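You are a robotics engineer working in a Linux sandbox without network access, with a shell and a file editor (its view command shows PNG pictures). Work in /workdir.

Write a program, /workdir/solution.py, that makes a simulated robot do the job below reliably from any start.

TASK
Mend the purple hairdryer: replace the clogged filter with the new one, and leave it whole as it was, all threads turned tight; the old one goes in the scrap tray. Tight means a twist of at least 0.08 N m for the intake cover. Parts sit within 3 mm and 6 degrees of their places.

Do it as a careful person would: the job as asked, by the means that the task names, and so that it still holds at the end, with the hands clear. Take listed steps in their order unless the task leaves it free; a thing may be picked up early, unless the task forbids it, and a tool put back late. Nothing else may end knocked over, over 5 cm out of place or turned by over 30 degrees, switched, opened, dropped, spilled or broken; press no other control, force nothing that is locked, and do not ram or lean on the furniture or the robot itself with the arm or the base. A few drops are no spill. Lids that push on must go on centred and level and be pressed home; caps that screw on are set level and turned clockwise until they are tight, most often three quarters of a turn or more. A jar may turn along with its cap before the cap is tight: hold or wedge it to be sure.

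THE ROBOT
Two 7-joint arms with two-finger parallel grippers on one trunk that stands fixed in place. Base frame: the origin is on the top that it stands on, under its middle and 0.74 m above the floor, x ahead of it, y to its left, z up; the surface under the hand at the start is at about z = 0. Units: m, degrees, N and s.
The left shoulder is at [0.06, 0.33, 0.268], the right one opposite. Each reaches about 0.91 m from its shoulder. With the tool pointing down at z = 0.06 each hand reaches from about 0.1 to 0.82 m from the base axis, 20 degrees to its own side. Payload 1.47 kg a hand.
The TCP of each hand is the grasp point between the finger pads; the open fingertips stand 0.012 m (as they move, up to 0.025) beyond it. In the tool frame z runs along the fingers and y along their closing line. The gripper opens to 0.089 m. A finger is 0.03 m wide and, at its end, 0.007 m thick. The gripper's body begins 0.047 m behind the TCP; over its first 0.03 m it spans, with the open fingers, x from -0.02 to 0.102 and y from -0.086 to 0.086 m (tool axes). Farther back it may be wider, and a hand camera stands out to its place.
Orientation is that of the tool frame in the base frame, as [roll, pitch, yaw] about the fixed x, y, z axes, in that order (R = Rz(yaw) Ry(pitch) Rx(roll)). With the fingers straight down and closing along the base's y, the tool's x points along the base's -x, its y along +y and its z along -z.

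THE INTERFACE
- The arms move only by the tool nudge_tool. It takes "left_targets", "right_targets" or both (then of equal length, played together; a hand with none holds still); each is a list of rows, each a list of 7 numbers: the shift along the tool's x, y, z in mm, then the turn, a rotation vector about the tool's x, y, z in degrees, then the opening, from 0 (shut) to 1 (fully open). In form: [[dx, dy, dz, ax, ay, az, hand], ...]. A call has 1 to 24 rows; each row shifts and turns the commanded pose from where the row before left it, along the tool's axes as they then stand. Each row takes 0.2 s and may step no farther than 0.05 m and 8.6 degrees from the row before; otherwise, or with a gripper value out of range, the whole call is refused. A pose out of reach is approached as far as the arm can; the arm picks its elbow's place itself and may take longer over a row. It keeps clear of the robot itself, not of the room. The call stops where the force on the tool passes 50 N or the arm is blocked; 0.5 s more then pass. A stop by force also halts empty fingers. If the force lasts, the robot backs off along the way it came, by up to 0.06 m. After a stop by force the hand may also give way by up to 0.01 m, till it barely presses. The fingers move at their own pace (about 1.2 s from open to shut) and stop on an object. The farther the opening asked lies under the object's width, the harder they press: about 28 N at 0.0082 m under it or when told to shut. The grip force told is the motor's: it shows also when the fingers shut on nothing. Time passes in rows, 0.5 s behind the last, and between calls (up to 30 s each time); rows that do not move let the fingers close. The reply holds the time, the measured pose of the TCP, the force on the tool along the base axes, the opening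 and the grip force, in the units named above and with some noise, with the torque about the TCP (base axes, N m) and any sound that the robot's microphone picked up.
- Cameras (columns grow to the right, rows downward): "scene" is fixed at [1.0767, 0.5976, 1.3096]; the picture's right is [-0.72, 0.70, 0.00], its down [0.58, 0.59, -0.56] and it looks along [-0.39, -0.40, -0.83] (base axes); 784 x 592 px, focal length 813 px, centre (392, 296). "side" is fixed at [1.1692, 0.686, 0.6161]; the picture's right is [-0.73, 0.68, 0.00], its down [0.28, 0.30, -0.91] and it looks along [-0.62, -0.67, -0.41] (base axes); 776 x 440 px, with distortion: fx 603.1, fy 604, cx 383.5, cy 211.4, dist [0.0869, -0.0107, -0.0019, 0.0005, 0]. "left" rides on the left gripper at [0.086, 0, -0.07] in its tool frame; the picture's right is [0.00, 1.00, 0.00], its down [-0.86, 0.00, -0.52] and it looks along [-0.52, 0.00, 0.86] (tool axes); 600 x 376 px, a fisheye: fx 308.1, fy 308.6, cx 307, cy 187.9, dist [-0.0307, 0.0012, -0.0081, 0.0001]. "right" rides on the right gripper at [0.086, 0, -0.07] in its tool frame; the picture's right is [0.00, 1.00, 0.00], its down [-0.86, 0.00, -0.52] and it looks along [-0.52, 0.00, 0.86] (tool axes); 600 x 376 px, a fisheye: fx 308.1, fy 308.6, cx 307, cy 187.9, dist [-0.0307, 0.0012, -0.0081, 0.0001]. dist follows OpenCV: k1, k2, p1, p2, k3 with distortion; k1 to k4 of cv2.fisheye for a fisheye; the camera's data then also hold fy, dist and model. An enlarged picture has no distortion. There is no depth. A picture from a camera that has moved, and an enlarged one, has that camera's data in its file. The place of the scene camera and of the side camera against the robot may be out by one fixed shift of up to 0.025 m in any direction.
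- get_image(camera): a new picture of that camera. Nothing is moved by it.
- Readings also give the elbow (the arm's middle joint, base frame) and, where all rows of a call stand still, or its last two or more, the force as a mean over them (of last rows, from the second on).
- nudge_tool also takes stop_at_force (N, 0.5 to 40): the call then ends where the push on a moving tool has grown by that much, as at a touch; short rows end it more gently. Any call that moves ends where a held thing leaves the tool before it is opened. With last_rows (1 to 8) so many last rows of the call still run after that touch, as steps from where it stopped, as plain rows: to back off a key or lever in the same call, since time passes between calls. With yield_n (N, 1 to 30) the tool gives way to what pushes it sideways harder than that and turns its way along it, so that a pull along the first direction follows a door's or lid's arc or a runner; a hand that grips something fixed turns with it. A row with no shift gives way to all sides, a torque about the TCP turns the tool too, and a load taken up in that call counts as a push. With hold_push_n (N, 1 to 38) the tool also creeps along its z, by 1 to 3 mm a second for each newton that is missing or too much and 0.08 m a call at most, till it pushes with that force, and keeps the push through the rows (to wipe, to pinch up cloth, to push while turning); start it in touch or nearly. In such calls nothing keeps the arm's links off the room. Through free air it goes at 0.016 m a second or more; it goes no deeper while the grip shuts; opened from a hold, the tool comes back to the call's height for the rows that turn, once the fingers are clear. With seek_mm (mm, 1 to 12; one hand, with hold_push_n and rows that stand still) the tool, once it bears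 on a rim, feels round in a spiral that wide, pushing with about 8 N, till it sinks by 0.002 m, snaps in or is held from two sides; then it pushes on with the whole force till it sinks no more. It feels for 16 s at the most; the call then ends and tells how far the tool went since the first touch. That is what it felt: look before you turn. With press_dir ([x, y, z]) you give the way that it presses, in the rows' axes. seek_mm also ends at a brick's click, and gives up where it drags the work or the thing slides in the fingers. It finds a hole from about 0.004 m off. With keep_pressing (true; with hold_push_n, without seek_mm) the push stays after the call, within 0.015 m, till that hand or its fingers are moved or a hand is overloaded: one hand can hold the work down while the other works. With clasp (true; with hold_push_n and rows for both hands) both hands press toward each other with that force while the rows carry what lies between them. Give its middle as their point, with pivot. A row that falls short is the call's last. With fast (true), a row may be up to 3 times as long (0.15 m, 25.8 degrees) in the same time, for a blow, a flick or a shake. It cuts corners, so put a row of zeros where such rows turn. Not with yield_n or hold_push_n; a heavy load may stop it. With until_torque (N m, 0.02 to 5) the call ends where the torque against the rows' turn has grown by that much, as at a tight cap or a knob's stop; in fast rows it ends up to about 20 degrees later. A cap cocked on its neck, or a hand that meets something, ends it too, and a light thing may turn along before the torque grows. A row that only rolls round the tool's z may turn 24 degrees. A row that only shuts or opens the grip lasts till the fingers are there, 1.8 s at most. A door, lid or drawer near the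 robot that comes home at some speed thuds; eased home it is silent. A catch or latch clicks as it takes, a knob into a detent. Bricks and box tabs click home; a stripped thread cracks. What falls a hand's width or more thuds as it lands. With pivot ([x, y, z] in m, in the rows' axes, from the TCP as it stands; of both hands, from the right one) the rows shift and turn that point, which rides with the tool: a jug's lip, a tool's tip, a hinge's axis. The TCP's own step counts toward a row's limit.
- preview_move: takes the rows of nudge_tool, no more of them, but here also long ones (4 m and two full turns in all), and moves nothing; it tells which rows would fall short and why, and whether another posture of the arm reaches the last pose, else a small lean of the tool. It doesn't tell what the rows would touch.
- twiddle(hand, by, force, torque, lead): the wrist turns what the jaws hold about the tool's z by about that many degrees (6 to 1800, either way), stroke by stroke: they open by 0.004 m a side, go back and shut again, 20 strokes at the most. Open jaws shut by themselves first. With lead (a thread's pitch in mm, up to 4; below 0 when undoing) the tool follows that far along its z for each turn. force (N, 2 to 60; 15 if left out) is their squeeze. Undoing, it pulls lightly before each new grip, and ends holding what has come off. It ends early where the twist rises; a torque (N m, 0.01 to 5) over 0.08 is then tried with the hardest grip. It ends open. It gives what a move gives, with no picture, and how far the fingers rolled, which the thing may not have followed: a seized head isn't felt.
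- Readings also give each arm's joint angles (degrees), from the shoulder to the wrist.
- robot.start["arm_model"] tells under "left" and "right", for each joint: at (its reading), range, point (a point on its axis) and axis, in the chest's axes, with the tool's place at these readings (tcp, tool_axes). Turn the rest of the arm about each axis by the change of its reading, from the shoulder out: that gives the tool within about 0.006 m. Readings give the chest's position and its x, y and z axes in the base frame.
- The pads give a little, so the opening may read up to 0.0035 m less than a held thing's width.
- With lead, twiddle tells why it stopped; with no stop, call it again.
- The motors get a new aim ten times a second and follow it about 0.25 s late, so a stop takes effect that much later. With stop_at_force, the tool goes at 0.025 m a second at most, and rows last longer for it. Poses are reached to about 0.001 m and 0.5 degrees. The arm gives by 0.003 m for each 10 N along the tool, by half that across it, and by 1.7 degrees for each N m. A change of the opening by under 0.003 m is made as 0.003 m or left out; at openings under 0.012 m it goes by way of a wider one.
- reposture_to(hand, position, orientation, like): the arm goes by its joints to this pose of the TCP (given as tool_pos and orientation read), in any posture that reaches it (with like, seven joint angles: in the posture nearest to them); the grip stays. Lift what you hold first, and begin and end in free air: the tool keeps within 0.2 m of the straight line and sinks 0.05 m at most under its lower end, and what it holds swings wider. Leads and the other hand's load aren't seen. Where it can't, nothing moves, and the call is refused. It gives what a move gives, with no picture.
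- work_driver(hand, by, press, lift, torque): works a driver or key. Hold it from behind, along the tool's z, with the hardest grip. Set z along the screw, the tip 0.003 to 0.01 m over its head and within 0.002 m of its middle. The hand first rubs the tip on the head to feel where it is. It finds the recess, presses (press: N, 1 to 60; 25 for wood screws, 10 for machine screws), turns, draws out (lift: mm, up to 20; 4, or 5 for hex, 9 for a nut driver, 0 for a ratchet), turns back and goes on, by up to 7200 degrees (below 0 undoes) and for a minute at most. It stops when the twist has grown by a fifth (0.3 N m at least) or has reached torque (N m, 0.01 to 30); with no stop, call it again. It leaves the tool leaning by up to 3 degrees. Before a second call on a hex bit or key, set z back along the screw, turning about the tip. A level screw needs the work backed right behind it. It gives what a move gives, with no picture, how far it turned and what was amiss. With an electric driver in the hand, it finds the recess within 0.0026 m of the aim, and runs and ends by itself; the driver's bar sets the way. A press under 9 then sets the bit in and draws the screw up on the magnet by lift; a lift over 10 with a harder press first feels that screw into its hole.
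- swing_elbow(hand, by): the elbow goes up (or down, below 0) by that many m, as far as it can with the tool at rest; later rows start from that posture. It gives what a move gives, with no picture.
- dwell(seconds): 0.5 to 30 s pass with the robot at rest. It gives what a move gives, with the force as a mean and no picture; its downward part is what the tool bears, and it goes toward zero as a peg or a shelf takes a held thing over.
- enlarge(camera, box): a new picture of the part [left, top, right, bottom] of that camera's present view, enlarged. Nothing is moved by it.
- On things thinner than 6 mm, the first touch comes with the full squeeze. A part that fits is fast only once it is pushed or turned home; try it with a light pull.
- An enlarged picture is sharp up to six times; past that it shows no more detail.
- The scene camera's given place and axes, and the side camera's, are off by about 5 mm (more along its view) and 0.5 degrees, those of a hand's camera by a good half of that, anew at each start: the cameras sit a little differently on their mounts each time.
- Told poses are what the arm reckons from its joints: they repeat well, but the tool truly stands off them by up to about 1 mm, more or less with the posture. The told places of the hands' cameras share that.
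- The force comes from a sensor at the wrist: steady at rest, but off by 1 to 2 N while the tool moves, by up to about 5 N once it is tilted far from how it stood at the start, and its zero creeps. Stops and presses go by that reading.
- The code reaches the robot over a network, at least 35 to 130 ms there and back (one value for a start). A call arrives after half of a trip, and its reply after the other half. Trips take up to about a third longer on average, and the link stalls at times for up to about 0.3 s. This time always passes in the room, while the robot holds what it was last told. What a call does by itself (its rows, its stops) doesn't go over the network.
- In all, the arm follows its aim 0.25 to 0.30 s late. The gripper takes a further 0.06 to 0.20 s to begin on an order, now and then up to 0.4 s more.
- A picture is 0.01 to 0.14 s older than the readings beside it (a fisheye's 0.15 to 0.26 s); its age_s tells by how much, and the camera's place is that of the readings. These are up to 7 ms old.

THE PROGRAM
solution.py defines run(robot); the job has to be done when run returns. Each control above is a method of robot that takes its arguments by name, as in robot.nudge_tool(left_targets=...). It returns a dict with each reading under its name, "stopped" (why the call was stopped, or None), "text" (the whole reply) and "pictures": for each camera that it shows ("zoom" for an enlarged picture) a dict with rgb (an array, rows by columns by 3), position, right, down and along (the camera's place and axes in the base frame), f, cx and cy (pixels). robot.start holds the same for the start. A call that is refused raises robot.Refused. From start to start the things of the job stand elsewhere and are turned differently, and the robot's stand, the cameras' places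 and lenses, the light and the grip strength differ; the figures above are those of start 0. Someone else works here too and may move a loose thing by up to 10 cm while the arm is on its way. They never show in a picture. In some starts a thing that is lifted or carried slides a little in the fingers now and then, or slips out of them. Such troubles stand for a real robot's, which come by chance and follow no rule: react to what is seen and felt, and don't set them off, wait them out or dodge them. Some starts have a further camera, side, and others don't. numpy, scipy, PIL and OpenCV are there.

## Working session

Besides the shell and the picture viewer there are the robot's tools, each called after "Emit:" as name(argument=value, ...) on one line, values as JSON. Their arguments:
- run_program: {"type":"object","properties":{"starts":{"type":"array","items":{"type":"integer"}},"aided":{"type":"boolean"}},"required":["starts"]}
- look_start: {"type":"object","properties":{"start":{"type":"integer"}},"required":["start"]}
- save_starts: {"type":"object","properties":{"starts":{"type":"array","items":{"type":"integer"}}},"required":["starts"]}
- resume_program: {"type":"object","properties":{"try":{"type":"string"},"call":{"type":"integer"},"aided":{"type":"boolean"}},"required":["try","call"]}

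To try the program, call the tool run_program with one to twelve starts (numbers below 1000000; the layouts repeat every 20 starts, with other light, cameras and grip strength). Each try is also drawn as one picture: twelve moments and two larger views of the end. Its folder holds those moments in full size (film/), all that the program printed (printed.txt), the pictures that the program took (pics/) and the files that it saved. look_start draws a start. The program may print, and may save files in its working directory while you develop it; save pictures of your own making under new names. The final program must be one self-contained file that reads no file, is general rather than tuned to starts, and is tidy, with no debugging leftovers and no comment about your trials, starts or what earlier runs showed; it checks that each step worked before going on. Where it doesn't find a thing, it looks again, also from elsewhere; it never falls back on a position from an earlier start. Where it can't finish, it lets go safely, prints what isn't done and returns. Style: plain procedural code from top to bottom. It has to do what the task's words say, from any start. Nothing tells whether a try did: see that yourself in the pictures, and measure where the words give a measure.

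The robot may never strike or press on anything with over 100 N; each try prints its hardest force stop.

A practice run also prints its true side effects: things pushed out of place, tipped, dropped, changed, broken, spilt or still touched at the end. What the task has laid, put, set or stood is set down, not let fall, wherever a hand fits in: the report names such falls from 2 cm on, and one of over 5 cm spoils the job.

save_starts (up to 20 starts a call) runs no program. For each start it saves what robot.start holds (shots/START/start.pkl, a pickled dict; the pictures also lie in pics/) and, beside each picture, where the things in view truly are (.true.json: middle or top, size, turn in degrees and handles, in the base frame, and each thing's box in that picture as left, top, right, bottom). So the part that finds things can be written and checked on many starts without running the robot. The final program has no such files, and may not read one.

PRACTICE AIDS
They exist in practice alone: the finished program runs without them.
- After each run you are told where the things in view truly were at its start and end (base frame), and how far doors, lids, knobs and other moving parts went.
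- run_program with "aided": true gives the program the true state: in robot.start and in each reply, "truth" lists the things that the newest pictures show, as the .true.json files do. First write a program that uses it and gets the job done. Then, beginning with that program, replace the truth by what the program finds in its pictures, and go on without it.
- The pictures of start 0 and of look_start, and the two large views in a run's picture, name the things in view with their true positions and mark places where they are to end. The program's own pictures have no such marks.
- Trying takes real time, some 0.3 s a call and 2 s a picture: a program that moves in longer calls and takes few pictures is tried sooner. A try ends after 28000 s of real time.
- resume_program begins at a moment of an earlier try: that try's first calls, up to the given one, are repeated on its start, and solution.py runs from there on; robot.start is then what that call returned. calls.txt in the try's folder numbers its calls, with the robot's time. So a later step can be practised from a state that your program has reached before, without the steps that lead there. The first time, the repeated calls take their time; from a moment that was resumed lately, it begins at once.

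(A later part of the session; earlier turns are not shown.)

```bash
cd /workdir; cat mk.sh; wc -l src/*; cat src/a_head.py src/b_vision.py
```

```text
#!/bin/bash
cd /workdir
if [ "$1" = dev ]; then cat src/[a-y]_*.py src/z_dev.py > solution.py; else cat src/[a-y]_*.py > solution.py; fi
python3 -m py_compile solution.py && wc -l solution.py
   46 src/a_head.py
  437 src/b_vision.py
  226 src/c_motion.py
  203 src/d_look.py
  321 src/e_job.py
   45 src/z_dev.py
 1278 total
"""Replaces the intake filter of the purple hairdryer.

The dryer stands nose down in its holder. From the top, its intake holds a screw cover, a lint
screen and the filter. All three are squat cylinders, so each is measured by fitting a circle
to its top face in the pictures of a hand camera. Lengths are in m and angles in degrees.
"""
from collections import namedtuple
from types import SimpleNamespace

import cv2
import numpy as np
from scipy.optimize import least_squares
from scipy.spatial.transform import Rotation

# ring: radius of the circle that is seen on the top face; collar: height of a filter's end cap;
# hold: how far the top face lies beyond the TCP in a grip; seat: height of the top face in the
# dryer, from that of the tight cover; entry and rest: how far above its seat the part begins to
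# go over or into the dryer, and comes to rest unturned.
Part = namedtuple("Part", "name width height ring collar hold seat entry rest")
COVER = Part("intake cover", 0.057, 0.0325, 0.0245, 0, -0.004, 0, 0.029, 0.005)
SCREEN = Part("lint screen", 0.046, 0.0123, 0.0177, 0, 0.013, -0.0044, 0.011, 0)
OLD_FILTER = Part("clogged filter", 0.039, 0.026, 0.0159, 0.0037, 0.0135, -0.0065, 0.012, 0)
NEW_FILTER = OLD_FILTER._replace(name="new filter")
FAN_HUB = Part("fan hub", 0.011, 0, 0.0058, 0, 0, -0.0325, 0, 0)
BEVEL = 0.0013

# The middle of a part's top face, and the direction in which that face looks.
Face = namedtuple("Face", "top axis")
# A pose of a hand: axis points from the fingertips to the wrist, and yaw is not wrapped.
Pose = namedtuple("Pose", "position yaw axis")

UP = np.array([0.0, 0.0, 1.0])
SIDE = {"left": 1, "right": -1}
FULL_OPENING = 0.089
TRAVEL_HEIGHT = 0.27
DRYER_HEIGHT = 0.19
TRAY_HEIGHT = 0.024
TIGHT_TORQUE = 0.13


class Setback(Exception):
    """Something went amiss that another attempt may put right."""


class Stuck(Exception):
    """The job cannot go on."""

# ---------------------------------------------------------------- geometry

def unit(vector):
    return vector / np.linalg.norm(vector)


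def apart(a, b):
    """The level distance between two points."""
    return float(np.hypot(a[0] - b[0], a[1] - b[1]))


def bearing(vector):
    return float(np.degrees(np.arctan2(vector[1], vector[0])))


def level_way(angle):
    return np.array([np.cos(np.radians(angle)), np.sin(np.radians(angle)), 0.0])


def wrap(angle):
    return (angle + 180) % 360 - 180


def tilt(axis):
    return float(np.degrees(np.arccos(np.clip(axis[2], -1, 1))))


def across(axis):
    """Two unit vectors that span the plane across an axis, as the rows of a matrix."""
    first = unit(np.cross([0, 1, 0] if abs(axis[1]) < 0.9 else [-1, 0, 0], axis))
    return np.array([first, np.cross(axis, first)])


def circle(count):
    angles = np.linspace(0, 2 * np.pi, count, endpoint=False)
    return np.column_stack([np.cos(angles), np.sin(angles)])


def camera_axes(picture):
    return np.column_stack([picture["right"], picture["down"], picture["along"]])


def remounted(picture, error):
    """The picture with its camera shifted and turned by error, in the camera's own axes."""
    axes = camera_axes(picture)
    right, down, along = (axes @ Rotation.from_rotvec(error[3:]).as_matrix()).T
    position = picture["position"] + axes @ error[:3]
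    return dict(picture, position=position, right=right, down=down, along=along)


def project(picture, points):
    """The pixels at which a picture shows points of the base frame."""
    local = (points - picture["position"]) @ camera_axes(picture)
    depth = np.maximum(local[..., 2], 1e-3)
    x, y = local[..., 0] / depth, local[..., 1] / depth
    r2 = x * x + y * y + 1e-12
    if picture.get("model") == "fisheye":
        angle = np.minimum(np.arctan(np.sqrt(r2)), 1.3)
        gain = angle * np.polyval([*picture["dist"][::-1], 1], angle ** 2) / np.sqrt(r2)
    elif "dist" in picture:
        gain = np.polyval([*picture["dist"][1::-1], 1], np.minimum(r2, 1))
    else:
        gain = 1
    return np.stack([picture["cx"] + picture["f"] * gain * x,
                     picture["cy"] + picture.get("fy", picture["f"]) * gain * y], axis=-1)


def on_plane(picture, pixels, face):
    """Where the pixels of an enlarged picture lie on the plane of a face."""
    rays = np.column_stack([(pixels - [picture["cx"], picture["cy"]]) / picture["f"],
                            np.ones(len(pixels))]) @ camera_axes(picture).T
    lengths = (face.top - picture["position"]) @ face.axis / (rays @ face.axis)
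    return picture["position"] + rays * lengths[:, None]


def pixels_per_metre(picture, point):
    return picture["f"] / max((point - picture["position"]) @ picture["along"], 0.03)


def sample(image, picture, points, outside=np.nan):
    """The values of an image at a two-dimensional array of points."""
    pixels = project(picture, points).astype(np.float32)
    return cv2.remap(image.astype(np.float32), pixels, None, cv2.INTER_LINEAR,
                     borderValue=(outside,) * 3)


def plane_grid(face, half, step):
    """A square grid of points on the plane of a face."""
    ticks = np.arange(-half, half + step / 2, step)
    return face.top + np.stack(np.meshgrid(ticks, ticks), axis=-1) @ across(face.axis)


# ---------------------------------------------------------------- finding parts in pictures

def blur(image, sigma):
    return cv2.GaussianBlur(image, (0, 0), max(sigma, 0.5))


def disc(diameter):
    size = 2 * max(int(diameter / 2), 1) + 1
    return cv2.getStructuringElement(cv2.MORPH_ELLIPSE, (size, size))


def brightness(rgb):
    return np.log(rgb.astype(np.float32).mean(axis=-1) + 15)


def warmth(rgb):
    """How much a colour leans to yellow or brown: about 0 for grey and 0.5 for gold."""
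    return (np.minimum(rgb[..., 0], 1.25 * rgb[..., 1]) - rgb[..., 2]) / (rgb[..., 0] + 10.0)


def ring_response(view, radius, edge, contrast):
    """For each pixel of a view, how much of a circle about it runs along an edge (0 to 1).

    An edge of 0 accepts both polarities.
    """
    dy, dx = np.gradient(blur(view, 1.0))
    norm = np.hypot(dx, dy) + contrast
    dx, dy = np.nan_to_num(dx / norm), np.nan_to_num(dy / norm)
    y, x = np.mgrid[-int(radius) - 3:int(radius) + 4, -int(radius) - 3:int(radius) + 4]
    weight = np.exp(-0.5 * (np.hypot(x, y) - radius) ** 2)
    weight /= weight.sum()
    angle = np.arctan2(y, x)
    if edge == 0:
        dx, dy, angle = dx * dx - dy * dy, 2 * dx * dy, 2 * angle
    return (edge or 1) * (cv2.filter2D(dx, -1, weight * np.cos(angle))
                          + cv2.filter2D(dy, -1, weight * np.sin(angle)))


def candidates(picture, part, middle, half):
    """Scores and places of what looks like an upright part with its top as high as middle."""
    step = 0.002
    grid = plane_grid(Face(middle, UP), half, step)
    rgb = sample(blur(picture["rgb"], 0.4 * step * pixels_per_metre(picture, middle)),
                 picture, grid)
    light = brightness(rgb)
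    warm = blur(np.nan_to_num(warmth(rgb)), 0.006 / step)
    if part is COVER:
        score = ring_response(light, part.ring / step, -1, 0.05) + np.minimum(warm, 0.3)
    elif part is NEW_FILTER:
        score = ring_response(light, part.width / 2 / step, -1, 0.03) - np.maximum(warm - 0.2, 0)
    else:
        score = ring_response(light, (part.width / 2 - 0.001) / step, 0, 0.01)
        score += np.minimum(warm, 0.3) if part is OLD_FILTER else 0.2 - np.abs(warm)
    peaks = (score >= cv2.dilate(score, np.ones((21, 21)))) & (score > 0.3)
    return list(zip(score[peaks], grid[peaks]))


def likeliest(pictures, part, middle, half):
    """The places where pictures may show a part, the most likely first."""
    found = [candidates(picture, part, middle, half) for picture in pictures]
    ranked = []
    for own in found:
        for score, place in own:
            support = sum(max([s for s, p in other if apart(p, place) < 0.035], default=0) ** 2
                          for other in found)
            ranked.append((score + support / len(found), place))
    places = []
    for _, place in sorted(ranked, key=lambda entry: -entry[0])[:30]:
        if all(apart(place, other) > 0.04 for other in places):
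            places.append(place)
    return places


def mesh_outline(light, scale):
    """An image that is bright inside the hull of the largest patch of the screen's holes."""
    holes = cv2.morphologyEx(light, cv2.MORPH_BLACKHAT, disc(0.0015 * scale)) > 0.14
    _, _, stats, middles = cv2.connectedComponentsWithStats(holes.astype(np.uint8))
    longest = stats[:, 2:4].max(axis=1) / scale
    middles = middles[(longest < 0.0016) & (stats[:, 4] / scale ** 2 > 1.2e-7)]
    gaps = np.linalg.norm(middles[:, None] - middles, axis=-1) / scale
    middles = middles[(gaps < 0.0026).sum(axis=1) >= 5]
    outline = np.zeros(light.shape, np.uint8)
    if len(middles) > 200:
        middles = middles[np.linalg.norm(middles - np.median(middles, axis=0), axis=1)
                          < 0.023 * scale]
        hull = cv2.convexHull(np.round(middles * 16).astype(np.int32))
        cv2.fillPoly(outline, [hull], 255, cv2.LINE_AA, shift=4)
    return outline.astype(np.float32) / 255


def edge_image(picture, part, shape, scale):
    """An image, of one or three channels, in which a shape of a part stands out."""
    rgb = blur(picture["rgb"].astype(np.float32), 0.00012 * scale)
    if shape != "ring":
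        return rgb + 15
    if part is SCREEN:
        image = 100 * mesh_outline(brightness(rgb), scale)
    elif part is COVER:
        gold = np.maximum(rgb[..., :2].min(axis=-1) - rgb[..., 2], 0)
        image = cv2.morphologyEx(gold, cv2.MORPH_CLOSE, disc(0.003 * scale))
    else:
        image = cv2.morphologyEx(rgb.mean(axis=-1), cv2.MORPH_OPEN, disc(0.004 * scale))
    return image + 15


def contour(picture, part, shape, face):
    """Points on the edges that a picture shows of a part, and their normals in the picture.

    The shape is "ring" for the circle on its top face, "outline" for its whole body, and
    "head" for the upper end of a filter whose foot is hidden.
    """
    spokes = circle(90) @ across(face.axis)
    sight = picture["position"] - face.top
    radius, foot = part.width / 2, part.height
    wall = spokes @ sight > radius
    top, bottom = sight @ face.axis > 0, sight @ face.axis < -foot
    # Each arc has a radius, a depth under the top, a rounding, and the spokes on which it shows.
    arcs = [(part.ring, 0, 0, np.full(90, top))] if shape == "ring" or part.collar else []
    if shape != "ring":
        arcs += [(radius - BEVEL, BEVEL, BEVEL, wall != top)]
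    if shape == "outline":
        arcs += [(radius - BEVEL, foot - BEVEL, BEVEL, wall != bottom)]
    if shape != "ring" and part.collar and top:
        arcs += [(radius - BEVEL, part.collar - BEVEL, BEVEL, wall), (radius - 0.0007, 0, 0, wall)]
    if shape == "outline" and part.collar and top:
        arcs += [(radius - 0.0007, foot - part.collar, 0, wall)]
    points, ways = [], []
    for arc_radius, depth, rounding, shown in arcs:
        arc = face.top + arc_radius * spokes[shown] - depth * face.axis
        ways.append(np.cross(face.axis, spokes[shown]))
        out = np.cross(ways[-1], sight)
        out *= np.sign(np.sum(out * spokes[shown], axis=1, keepdims=True))
        points.append(arc + rounding * out / np.linalg.norm(out, axis=1, keepdims=True))
    if shape == "outline" and 60 < tilt(face.axis) < 120:
        depths = np.arange(0.002, foot - 0.001, 0.0015)[:, None]
        for spoke in spokes[wall != np.roll(wall, 1)]:
            points.append(face.top + radius * spoke - depths * face.axis)
            ways.append(0 * depths + face.axis)
    points, ways = np.concatenate(points), np.concatenate(ways)
    along = project(picture, points + 1e-4 * ways) - project(picture, points)
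    return points, along[:, ::-1] * [1, -1] / np.linalg.norm(along, axis=1, keepdims=True)


def edge_directions(image, shrink):
    """Per pixel of a shrunk image, twice the angle of its edge as a complex number up to 1 long."""
    small = cv2.resize(image, None, fx=shrink, fy=shrink, interpolation=cv2.INTER_AREA)
    dy, dx = np.gradient(np.atleast_3d(blur(np.log(small), 0.8)), axis=(0, 1))
    doubled = ((dx + 1j * dy) ** 2).mean(axis=-1)
    return doubled / (np.abs(doubled) + 0.012 ** 2)


def match(directions, pixels, normals):
    """For each shift of a contour, given about the origin, how much of it runs along edges."""
    reach = int(np.abs(pixels).max()) + 2
    kernel = np.zeros((2 * reach + 1,) * 2, complex)
    columns, rows = np.round(pixels).astype(int).T + reach
    np.add.at(kernel, (rows, columns), (normals @ [1, 1j]) ** 2 / len(pixels))
    return sum(cv2.filter2D(take(directions), -1, take(kernel), borderType=cv2.BORDER_CONSTANT)
               for take in (np.real, np.imag))


def middle_of(part, face):
    return face.top - part.height / 2 * face.axis


def rough_fits(image, picture, part, shape, guesses, half):
    """Shifts each guess across the picture to where it fits best; the best fits come first."""
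    shrink = min(1400 / pixels_per_metre(picture, guesses[0].top), 1)
    directions = edge_directions(image, shrink)
    pixels = np.stack(np.indices(directions.shape)[::-1], axis=-1)
    fits = []
    for guess in guesses:
        points, normals = contour(picture, part, shape, guess)
        origin, scale = project(picture, guess.top), pixels_per_metre(picture, guess.top)
        score = match(directions, (project(picture, points) - origin) * shrink, normals)
        shifts = ((pixels + 0.5) / shrink - 0.5 - origin) / scale
        score[np.linalg.norm(shifts, axis=-1) > 1.3 * half] = -1
        shift = shifts.reshape(-1, 2)[score.argmax()] @ camera_axes(picture).T[:2]
        fits.append((score.max(), Face(guess.top + shift, guess.axis)))
    return [face for _, face in sorted(fits, key=lambda fit: -fit[0])]


def nearest_edges(image, pixels, normals, scale, window):
    """Which pixels of a contour have an edge along their normal, and where those edges are."""
    offsets = np.arange(-window, window, 0.0001)
    lines = pixels[:, None] + normals[:, None] * scale * offsets[:, None]
    sideways = (normals[:, ::-1] * [1, -1])[:, None] * scale
    profiles = np.mean([cv2.remap(image, (lines + side * sideways).astype(np.float32), None,
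                                  cv2.INTER_LINEAR, borderMode=cv2.BORDER_REPLICATE)
                        for side in np.linspace(-0.0006, 0.0006, 5)], axis=0)
    profiles = np.atleast_3d(cv2.GaussianBlur(profiles, (9, 1), 1.2))
    slopes = np.gradient(profiles, axis=1) / profiles.mean(axis=1, keepdims=True)
    slopes = np.sqrt((slopes ** 2).mean(axis=-1))
    peaks = (slopes >= cv2.dilate(slopes, np.ones((1, 7)))) & (slopes > 0.004)
    scores = peaks * slopes / (slopes + 0.015) * np.exp(-(offsets / window) ** 2)
    rows = np.flatnonzero(peaks.any(axis=1))
    return rows, lines[rows, scores.argmax(axis=1)[rows]]


def refine(image, picture, part, shape, face):
    """Fits a shape to the edges near a first guess. Returns the face and the edges' pixels."""
    for window in (0.0016, 0.001, 0.0007, 0.0006):
        points, normals = contour(picture, part, shape, face)
        scale = pixels_per_metre(picture, face.top)
        rows, found = nearest_edges(image, project(picture, points), normals, scale, window)

        def turn(change):
            return Rotation.from_rotvec(change[3:] @ across(face.axis) / 20)

        def misses(change):
            moved = face.top + change[:3] / 1000 + turn(change).apply(points - face.top)
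            gaps = ((project(picture, moved[rows]) - found) * normals[rows]).sum(axis=1)
            return np.r_[1000 * gaps / scale, change / 30]

        fit = least_squares(misses, np.zeros(5), loss="cauchy", f_scale=200 * window, max_nfev=20)
        face = Face(face.top + fit.x[:3] / 1000, turn(fit.x).apply(face.axis))
    return face, found[np.abs(fit.fun[:-5]) < 0.25]


def agreement(image, picture, part, shape, face):
    """How much of a fitted shape runs along edges of the image, up to 1."""
    shrink = min(3000 / pixels_per_metre(picture, face.top), 1)
    directions = edge_directions(image, shrink)
    points, normals = contour(picture, part, shape, face)
    pixels = np.round((project(picture, points) + 0.5) * shrink - 0.5).astype(int)
    columns, rows = np.clip(pixels, 0, np.array(directions.shape[::-1]) - 1).T
    return float(np.real(directions[rows, columns] * np.conj(normals @ [1, 1j]) ** 2).mean())


def looks_like(picture, part, face):
    """Whether the colours on a fitted top face are those of the part."""
    def band(inner, outer):
        spokes = circle(60) @ across(face.axis)
        points = face.top + spokes[:, None] * np.linspace(inner, outer, 12)[:, None]
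        return sample(picture["rgb"], picture, points, outside=0).reshape(-1, 3)

    middle = band(0.003, 0.0145)
    warm = np.median(warmth(middle))
    light = brightness(middle).reshape(60, 12)
    grain = np.percentile(np.abs(np.diff(light, axis=1)), 85)
    if part is COVER:
        return warm > 0.12 and grain > 0.15
    if part is OLD_FILTER:
        return warm > 0.08 and grain < 0.1 and np.median(light) < np.log(170)
    if part is NEW_FILTER:
        return warm < 0.25 and grain < 0.1 and np.median(light) > np.log(60)
    if part is FAN_HUB:
        hub, fan = (np.median(brightness(band(*radii))) for radii in ((0, 0.004), (0.008, 0.011)))
        return hub - fan > 0.3
    return True


def best_fit(picture, part, shape, rounds, half):
    """The best fit of a shape from rounds of guesses; a very good one ends the search.

    Returns the face and the pixels of its edges, or twice None.
    """
    image = edge_image(picture, part, shape, pixels_per_metre(picture, rounds[0][0].top))
    best, least = (None, None), LEAST
    for guesses in rounds:
        for start in rough_fits(image, picture, part, shape, guesses, half)[:4]:
            face, pixels = refine(image, picture, part, shape, start)
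            score = agreement(image, picture, part, shape, face)
            if (score > least and np.linalg.norm(face.top - start.top) < 0.04
                    and looks_like(picture, part, face)):
                best, least = (face, pixels), score
                SCORE[0] = score
        if least > 0.8:
            break
    return best


def fit_face(picture, part, guess, half, sunk=False, hinge=None):
    """Fits a part that is about upright, within half of a guess, to an enlarged picture.

    With a hinge, the part can only have turned about that direction.
    """
    shape = "ring" if not part.collar else "head" if sunk else "outline"
    sight = guess.top - picture["position"]
    tops = [guess.top + share * sight for share in (0, -0.03, 0.03, -0.06, 0.06)]
    if hinge is None:
        leaning = [Face(guess.top, unit(guess.axis + np.tan(np.radians(angle)) * way))
                   for angle, count in ((6, 6), (14, 8), (26, 12), (39, 12))
                   for way in circle(count) @ across(guess.axis)]
    else:
        turns = Rotation.from_rotvec(np.outer(np.arange(-30, 31, 3), hinge), degrees=True)
        leaning = [Face(top, axis) for top in tops[:3] for axis in turns.apply(guess.axis)]
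    return best_fit(picture, part, shape, [[Face(top, guess.axis) for top in tops], leaning], half)


LEAST = 0.3
SCORE = [0]


def ring_misses(picture, pixels, face, radius):
    return np.linalg.norm(on_plane(picture, pixels, face) - face.top, axis=1) - radius


def at_height(picture, face, height):
    """A face, moved along the line of sight to a height that is known."""
    sight = face.top - picture["position"]
    return Face(face.top + sight * (height - face.top[2]) / sight[2], face.axis)


def trays_in(picture, middle, half):
    """The middles of the red patches that have the size of the scrap tray."""
    step = 0.002
    grid = plane_grid(Face(np.array([*middle[:2], 0.7 * TRAY_HEIGHT]), UP), half, step)
    rgb = sample(blur(picture["rgb"], 0.7), picture, grid, outside=0)
    red = (rgb[..., 0] > 1.45 * rgb[..., 1:].max(axis=-1) + 8).astype(np.uint8)
    red = cv2.morphologyEx(red, cv2.MORPH_CLOSE, disc(5))
    trays = []
    for outline in cv2.findContours(red, cv2.RETR_EXTERNAL, cv2.CHAIN_APPROX_NONE)[0]:
        (column, row), sides, _ = cv2.minAreaRect(outline)
        filled = cv2.contourArea(cv2.convexHull(outline)) > 0.8 * sides[0] * sides[1]
        if filled and 0.075 < min(sides) * step and max(sides) * step < 0.135:
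            trays.append(grid[round(row), round(column)])
    return trays


def handle_way(pictures, intake):
    """The level direction in which the dryer's purple handle points."""
    ways = np.column_stack([circle(72), np.zeros(72)])
    points = intake - 0.045 * UP + ways[:, None] * np.linspace(0.05, 0.095, 10)[:, None]
    votes = np.zeros(72)
    for picture in pictures:
        rgb = sample(picture["rgb"], picture, points, outside=0)
        votes += (np.minimum(rgb[..., 0], rgb[..., 2]) > 1.2 * rgb[..., 1] + 5).mean(axis=1)
    return ways[np.argmax(sum(np.roll(votes, shift) for shift in range(-2, 3)))]


def free_room(picture, grid, step):
    """For each point of a grid on the table, how far a hand camera sees it bare all round.

    Room on the green table counts less than room on the grey service board.
    """
    rgb = blur(picture["rgb"].astype(np.float32), 1.5)
    slopes = np.gradient(np.log(rgb + 15), axis=(0, 1))
    bare = (np.hypot(*slopes).max(axis=-1) < 0.02) & (rgb.mean(axis=-1) > 30)
    bare[int(0.62 * len(bare)):] = False
    bare = sample(cv2.erode(bare.astype(np.uint8), disc(3)), picture, grid, outside=0) > 0.5
    room = cv2.distanceTransform(np.pad(bare, 1).astype(np.uint8), cv2.DIST_L2, 5)[1:-1, 1:-1]
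    red, green, blue = np.moveaxis(sample(rgb, picture, grid, outside=0), -1, 0)
    return step * room * np.where(green > 0.555 * (red + blue), 0.5, 1.0)
```

```bash
cd /workdir; cat src/c_motion.py src/d_look.py
```

```text
# ---------------------------------------------------------------- moving the hands

def call(cell, control, **arguments):
    """Uses one of the robot's controls and keeps its readings."""
    reply = getattr(cell.robot, control)(**arguments)
    cell.readings.update(reply)
    return reply


def reading(cell, name):
    return cell.readings[f"{cell.hand}_{name}"]


def shoulder(hand):
    return np.array([0.06, 0.33 * SIDE[hand], 0.0])


def outward(hand, point):
    return bearing(point - shoulder(hand))


def lean_to(axis):
    """The shortest turn that takes the vertical to an axis."""
    hinge = np.cross(UP, axis)
    return Rotation.from_rotvec(hinge / max(np.linalg.norm(hinge), 1e-9) * np.radians(tilt(axis)))


def rotation(pose):
    return lean_to(pose.axis) * Rotation.from_euler("xyz", [180, 0, pose.yaw], degrees=True)


def pose_of(position, turn, rough_yaw):
    """The pose of a tool that is turned so, with its yaw counted from a rough one."""
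    axis = turn.apply(-UP)
    yaw = bearing((lean_to(axis).inv() * turn).apply([1, 0, 0]))
    return Pose(position, rough_yaw + wrap(yaw - rough_yaw), axis)


def tool_pose(cell):
    position = np.array(reading(cell, "tool_pos"))
    wrist = SIDE[cell.hand] * reading(cell, "joint angles")[6]
    return pose_of(position, Rotation.from_euler("xyz", reading(cell, "orientation"), degrees=True),
                   outward(cell.hand, position) + wrist)


def shifted(pose, shift):
    return pose._replace(position=pose.position + shift)


def reach_at(height):
    """How far from its shoulder a hand that points down gets with ease, at a height."""
    return 0.07 + np.sqrt(0.635 ** 2 - (height - 0.02) ** 2)


def way_up(cell, pose, height):
    """Poses that lead from a pose up to a height, drawn in where the arm would be stretched."""
    base, way = shoulder(cell.hand), level_way(outward(cell.hand, pose.position))
    distance = apart(pose.position, base)
    heights = np.linspace(pose.position[2], max(height, pose.position[2]), 4)[1:]
    slack = max(distance - reach_at(pose.position[2]), 0)
    return [pose._replace(position=base + min(distance, reach_at(z) + slack) * way + z * UP)
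            for z in heights]


def rows_through(cell, poses, stride, sweep):
    """The rows that lead through poses in steps of at most stride (m) and sweep (degrees)."""
    rows, last = [], tool_pose(cell)
    for goal in poses:
        start = last
        angle = abs(goal.yaw - start.yaw) + 60 * np.linalg.norm(goal.axis - start.axis)
        length = np.linalg.norm(goal.position - start.position)
        if rows and length < 1e-6 and angle < 1e-3:
            continue
        count = int(max(length / stride, angle / sweep)) + 1
        for share in np.arange(1, count + 1) / count:
            position, yaw, axis = (a + share * (b - a) for a, b in zip(start, goal))
            pose = Pose(position, yaw, unit(axis))
            back = rotation(last).inv()
            rows.append([*(1000 * back.apply(pose.position - last.position)).tolist(),
                         *(back * rotation(pose)).as_rotvec(degrees=True).tolist(),
                         cell.opening / FULL_OPENING])
            last = pose
    return rows


def reachable(cell, poses):
    rows = rows_through(cell, poses, 1.0, 90)
    try:
        reply = cell.robot.preview_move(**{f"{cell.hand}_targets": rows})
    except cell.robot.Refused:
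        return False
    return "every row is in reach" in reply["text"]


def move(cell, *poses, stride=0.035, touch=None):
    """Moves through poses. With touch (N) it ends on contact, and tells whether it did."""
    rows = rows_through(cell, poses, stride, 8)
    stop = {"stop_at_force": touch} if touch else {}
    rows += [] if touch else [[0] * 6 + rows[-1][6:]] * 2
    for first in range(0, len(rows), 24):
        reply = call(cell, "nudge_tool", **{f"{cell.hand}_targets": rows[first:first + 24]}, **stop)
        if touch and "as much as was asked" in (reply["stopped"] or ""):
            return True
        if reply["stopped"]:
            raise Setback(f"the {cell.hand} hand was stopped: {reply['stopped']}")
    if np.linalg.norm(tool_pose(cell).position - poses[-1].position) > 0.012:
        raise Setback(f"the {cell.hand} hand fell short of its aim")
    return False


def settle(cell, pose, touch=None):
    """Takes out what is left between the tool and a pose close by."""
    for _ in range(3):
        now = tool_pose(cell)
        if (np.linalg.norm(now.position - pose.position) < 0.0005
                and np.linalg.norm(now.axis - pose.axis) < 0.01):
            return
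        if move(cell, pose, touch=touch):
            raise Setback(f"the {cell.hand} hand touched something")


def route(cell, pose):
    """The way to a pose: straight if it is close, else over everything on the table."""
    now = tool_pose(cell)
    if apart(now.position, pose.position) < 0.02 and abs(now.yaw - pose.yaw) < 10:
        return [pose]
    return way_up(cell, now, TRAVEL_HEIGHT) + way_up(cell, pose, TRAVEL_HEIGHT)[::-1] + [pose]


def travel(cell, pose):
    move(cell, *route(cell, pose))


def set_opening(cell, opening):
    cell.opening = min(opening, FULL_OPENING)
    call(cell, "nudge_tool", **{f"{cell.hand}_targets": [[0] * 6 + [cell.opening / FULL_OPENING]]})


def gripping(cell):
    """Whether the fingers are held apart by something."""
    return reading(cell, "grasp_force") > 5 and reading(cell, "gripper_width") > 0.005


def back_out(cell):
    """Draws the hand back along its fingers, and then up to the height for travelling."""
    now = tool_pose(cell)
    if now.position[2] < TRAVEL_HEIGHT - 0.01:
        clear = shifted(now, 0.04 * now.axis)
        move(cell, clear, *way_up(cell, clear, TRAVEL_HEIGHT), stride=0.025)


def park(cell):
    """Takes the working hand out to its own side."""
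    position = shoulder(cell.hand) + 0.42 * level_way(20 * SIDE[cell.hand]) + 0.4 * UP
    pose = Pose(position, outward(cell.hand, position), UP)
    now = tool_pose(cell)
    if np.linalg.norm(now.position - position) > 0.02:
        back_out(cell)
        cell.opening = cell.opening if cell.held else FULL_OPENING
        move(cell, *way_up(cell, tool_pose(cell), 0.35), pose, stride=0.045)


def use_hand(cell, hand):
    if hand != cell.hand:
        park(cell)
        cell.hand = hand


def hands_for(*points):
    """Both hands, the one that reaches all the points more easily first."""
    return sorted(SIDE, key=lambda hand: max(abs(apart(point, shoulder(hand)) - 0.42)
                                             for point in points))


def obstacles(cell, part):
    """Points on the upper sides of the dryer and of the loose parts, but for one part."""
    rim = np.column_stack([circle(16), np.zeros(16)])
    points = [cell.intake + 0.025 * rim - 0.02 * UP, cell.intake + 0.036 * rim - 0.045 * UP]
    points += [cell.intake + along * cell.handle + 0.02 * rim - 0.04 * UP
               for along in np.arange(0.04, 0.15, 0.02)]
    points += [face.top + other.width / 2 * rim
               for other, face in cell.seen.items()
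               if other is not part and not in_dryer(cell, face)]
    return np.concatenate(points)


def clearance(points, pose, opening):
    """How far points keep from the hand on its way in to a pose, along its fingers."""
    if pose.position[2] > points[:, 2].max() + 0.01:
        return np.inf
    local = rotation(pose).inv().apply(points - pose.position)
    reach = opening / 2 + 0.015
    boxes = (((-0.015, -reach, -1), (0.015, reach, 0.025)),
             ((-0.04, -0.086, -1), (0.04, 0.086, -0.035)),
             ((0, -0.035, -1), (0.125, 0.035, -0.047)))
    return min(np.linalg.norm(local - np.clip(local, low, high), axis=1).min()
               for low, high in boxes)


def yaws_at(cell, point):
    """The yaws that the wrist allows at a point, from the least turn of the wrist on."""
    now = tool_pose(cell)
    wrist = np.clip(now.yaw - outward(cell.hand, now.position), -90, 90)
    offsets = sorted(np.arange(-135, 136, 15), key=lambda offset: abs(offset - wrist))
    return [outward(cell.hand, point) + offset for offset in offsets]


def leaning_axes(cell, point, axis, angles):
    """An axis, leant by each angle to the side that brings a point within easier reach."""
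    way = level_way(outward(cell.hand, point))
    way *= 1 if apart(point, shoulder(cell.hand)) < 0.42 else -1
    return [unit(axis + np.tan(np.radians(angle)) * way) for angle in angles]


def best_pose(cell, part, poses, opening):
    """The roomiest of the poses that the hand reaches; of equal ones the first."""
    points = obstacles(cell, part)
    rooms = [min(clearance(points, pose, opening), 0.025) for pose in poses]
    for index in np.argsort(-np.round(rooms, 3), kind="stable")[:8]:
        pose = poses[index]
        if rooms[index] > 0.003 and reachable(
                cell, route(cell, shifted(pose, 0.06 * pose.axis)) + [pose]):
            return pose
    return None


# ---------------------------------------------------------------- looking

def photograph(cell, camera):
    picture = cell.robot.get_image(camera=camera)["pictures"][camera]
    return remounted(picture, cell.mount_error[camera]) if camera in SIDE else picture


def fixed_pictures(cell):
    return [photograph(cell, camera) for camera in cell.robot.start["pictures"]
            if camera not in SIDE]


def hand_camera(cell):
    """The data of the working hand's camera where it is now, without taking a picture."""
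    start, pose = cell.robot.start, tool_pose(cell)
    picture = start["pictures"][cell.hand]
    turn = rotation(pose) * Rotation.from_euler(
        "xyz", start[f"{cell.hand}_orientation"], degrees=True).inv()
    right, down, along = turn.apply(camera_axes(picture).T)
    position = pose.position + turn.apply(picture["position"] - start[f"{cell.hand}_tool_pos"])
    return dict(picture, position=position, right=right, down=down, along=along)


def close_up(cell, point, radius):
    """An enlarged picture of what lies around a point, or None if that is out of view."""
    camera = hand_camera(cell)
    outline = project(camera, point + radius * circle(12) @ across(unit(camera["position"] - point)))
    size = camera["rgb"].shape[1::-1]
    low, high = np.clip([outline.min(axis=0), outline.max(axis=0)], 0, size).astype(int)
    if min(high - low) < 20:
        return None
    reply = cell.robot.enlarge(camera=cell.hand, box=[*low.tolist(), *high.tolist()])
    return remounted(reply["pictures"]["zoom"], cell.mount_error[cell.hand])


def in_dryer(cell, face):
    return apart(face.top, cell.intake) < 0.03 and face.top[2] > cell.intake[2] - 0.04


def measure(cell, part, guess, half):
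    """The face of a part that the hand camera sees within half of a guess, or None."""
    picture = close_up(cell, guess.top, half + part.width / 2 + 0.008)
    sunk = cell.intake is not None and not cell.held and in_dryer(cell, guess)
    return picture and fit_face(picture, part, guess, half, sunk)[0]


def look_down_on(cell, point):
    """Takes the hand to where its camera has a good view of a point."""
    height = max(TRAVEL_HEIGHT, point[2] + 0.11)
    reach = np.clip(apart(point, shoulder(cell.hand)), 0.25, reach_at(height))
    position = shoulder(cell.hand) + reach * level_way(outward(cell.hand, point)) + height * UP
    if apart(position, point) > 0.05:
        yaws = [outward(cell.hand, point) + turn for turn in (90, -90)]
    else:
        yaws = yaws_at(cell, position)[::3]
    for yaw in yaws:
        way = route(cell, Pose(position, yaw, UP))
        if reachable(cell, way):
            move(cell, *way)
            return True
    return False


def inspect(cell, part, guess):
    """Looks at a guess from above. Returns the face of the part if that is there."""
    if not 0.2 < apart(guess.top, shoulder(cell.hand)) < 0.7:
        use_hand(cell, hands_for(guess.top)[0])
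    return measure(cell, part, guess, 0.035) if look_down_on(cell, guess.top) else None


def views(cell, middle):
    """Yields sets of wide pictures of the table: from where the hand is, then from elsewhere."""
    yield [photograph(cell, cell.hand)] + fixed_pictures(cell)
    for angle in (0, 180, 90, -90):
        point = middle + 0.16 * level_way(angle)
        use_hand(cell, hands_for(point)[0])
        if look_down_on(cell, np.array([*point[:2], 0.28])):
            yield [photograph(cell, cell.hand)] + fixed_pictures(cell)


def search(cell, part, height):
    """Looks all over the table for a part whose top is about that high."""
    middle, tried = np.array([0.42, 0.0, height]), []
    for pictures in views(cell, middle):
        places = [place for place in likeliest(pictures, part, middle, 0.45)
                  if apart(place, shoulder(hands_for(place)[0])) < 0.85
                  and all(apart(place, other) > 0.02 for other in tried)]
        for place in places[:3]:
            tried.append(place)
            face = inspect(cell, part, Face(place, UP))
            if face:
                return face
    raise Stuck(f"the {part.name} is nowhere to be seen")


def locate(cell, part):
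    """The face of a part: where it was last seen, or else wherever it is on the table."""
    face = inspect(cell, part, cell.seen[part]) if part in cell.seen else None
    cell.seen[part] = face or search(cell, part, part.height + 0.006)
    return cell.seen[part]


def tray_below(cell, guess):
    trays = trays_in(photograph(cell, cell.hand), guess, 0.2)
    return min(trays, key=lambda tray: apart(tray, guess), default=None)


def locate_tray(cell):
    """The middle of the scrap tray, as seen from above it."""
    middle = np.array([0.35, 0.0, 0.0])
    for pictures in views(cell, middle):
        guesses = [tray for picture in pictures for tray in trays_in(picture, middle, 0.55)]
        for guess in sorted(guesses, key=np.linalg.norm)[:3]:
            use_hand(cell, hands_for(guess, cell.intake)[0])
            tray = tray_below(cell, guess) if look_down_on(cell, guess) else None
            if tray is not None:
                return tray
    raise Stuck("the scrap tray is nowhere to be seen")


def feel_height(cell, top):
    """The height of a face, from a light touch with the shut fingers."""
    pose = Pose(top + 0.025 * UP, yaws_at(cell, top)[0], UP)
    cell.opening = 0.0
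    travel(cell, shifted(pose, 0.014 * UP))
    rest = reading(cell, "ft_force")[2]
    touched = move(cell, shifted(pose, -0.012 * UP), stride=0.001, touch=2)
    push = abs(reading(cell, "ft_force")[2] - rest)
    height = tool_pose(cell).position[2] - 0.025 + 0.00003 * push
    cell.opening = FULL_OPENING
    move(cell, shifted(pose, 0.03 * UP))
    if not touched:
        raise Setback("the fingers did not find the top of the cover")
    return height


def calibrate(cell):
    """Finds how the hand's camera sits on its mount, from views of the cover from all sides.

    Returns the middle of the cover's top, and a wide picture from each side.
    """
    cell.mount_error[cell.hand] = np.zeros(6)
    face = inspect(cell, COVER, cell.seen[COVER]) or search(cell, COVER, DRYER_HEIGHT)
    top = np.array([*face.top[:2], feel_height(cell, face.top)])
    turns = (135, 45, -45, -135) if yaws_at(cell, top)[0] > outward(cell.hand, top) else (
        -135, -45, 45, 135)
    rings, wide = [], []
    for turn, height in zip(turns, (0.025, 0.11, 0.025, 0.11)):
        move(cell, Pose(top + height * UP, outward(cell.hand, top) + turn, UP))
        wide.append(photograph(cell, cell.hand))
        picture = close_up(cell, top, 0.05)
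        pixels = fit_face(picture, COVER, Face(top, UP), 0.015)[1]
        if pixels is None:
            raise Setback("the cover was not seen from all sides")
        rings.append((picture, pixels))

    def misses(values):
        face = Face(top + [*values[6:8], 0], UP)
        return np.concatenate(
            [ring_misses(remounted(picture, values[:6]), pixels, face, COVER.ring) / 0.0003
             for picture, pixels in rings] + [values[:3] / 0.003, values[3:6] / 0.006])

    fit = least_squares(misses, np.zeros(8), x_scale=0.001)
    if np.std(fit.fun) > 1:
        raise Setback("the views of the cover do not agree")
    cell.mount_error[cell.hand] = fit.x[:6]
    return top + [*fit.x[6:], 0], [remounted(picture, fit.x[:6]) for picture in wide]


def get_bearings(cell, hand):
    """Calibrates a hand's camera, and notes how the dryer stands and where there is room."""
    use_hand(cell, hand)
    cell.intake, pictures = calibrate(cell)
    cell.seen[COVER] = Face(cell.intake, UP)
    cell.handle = handle_way(pictures, cell.intake)
    cell.survey += pictures
    return True


def free_spot(cell, part):
    """A place on the table for a part, with room around it and in easy reach."""
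    step = 0.004
    grid = plane_grid(Face(np.array([*cell.intake[:2], 0.004]), UP), 0.32, step)

    def distances(point):
        return np.linalg.norm(grid[..., :2] - point[:2], axis=-1)

    room = np.max([free_room(picture, grid, step) for picture in cell.survey], axis=0)
    for other, face in cell.seen.items():
        if other is not part:
            room = np.minimum(room, 0.8 * (distances(face.top) - other.width / 2))
    stretch = np.maximum(np.abs(distances(shoulder(cell.hand)) - 0.45) - 0.15, 0)
    for _ in range(3):
        score = np.minimum(room, 0.08) - 0.5 * stretch - 0.05 * distances(cell.intake)
        spot = grid.reshape(-1, 3)[score.argmax()]
        look_down_on(cell, spot)
        room_now = free_room(photograph(cell, cell.hand), grid, step)
        if room_now.flat[score.argmax()] > 0.03:
            break
        room = np.where(distances(spot) < 0.06, room_now, room)
    return spot
```

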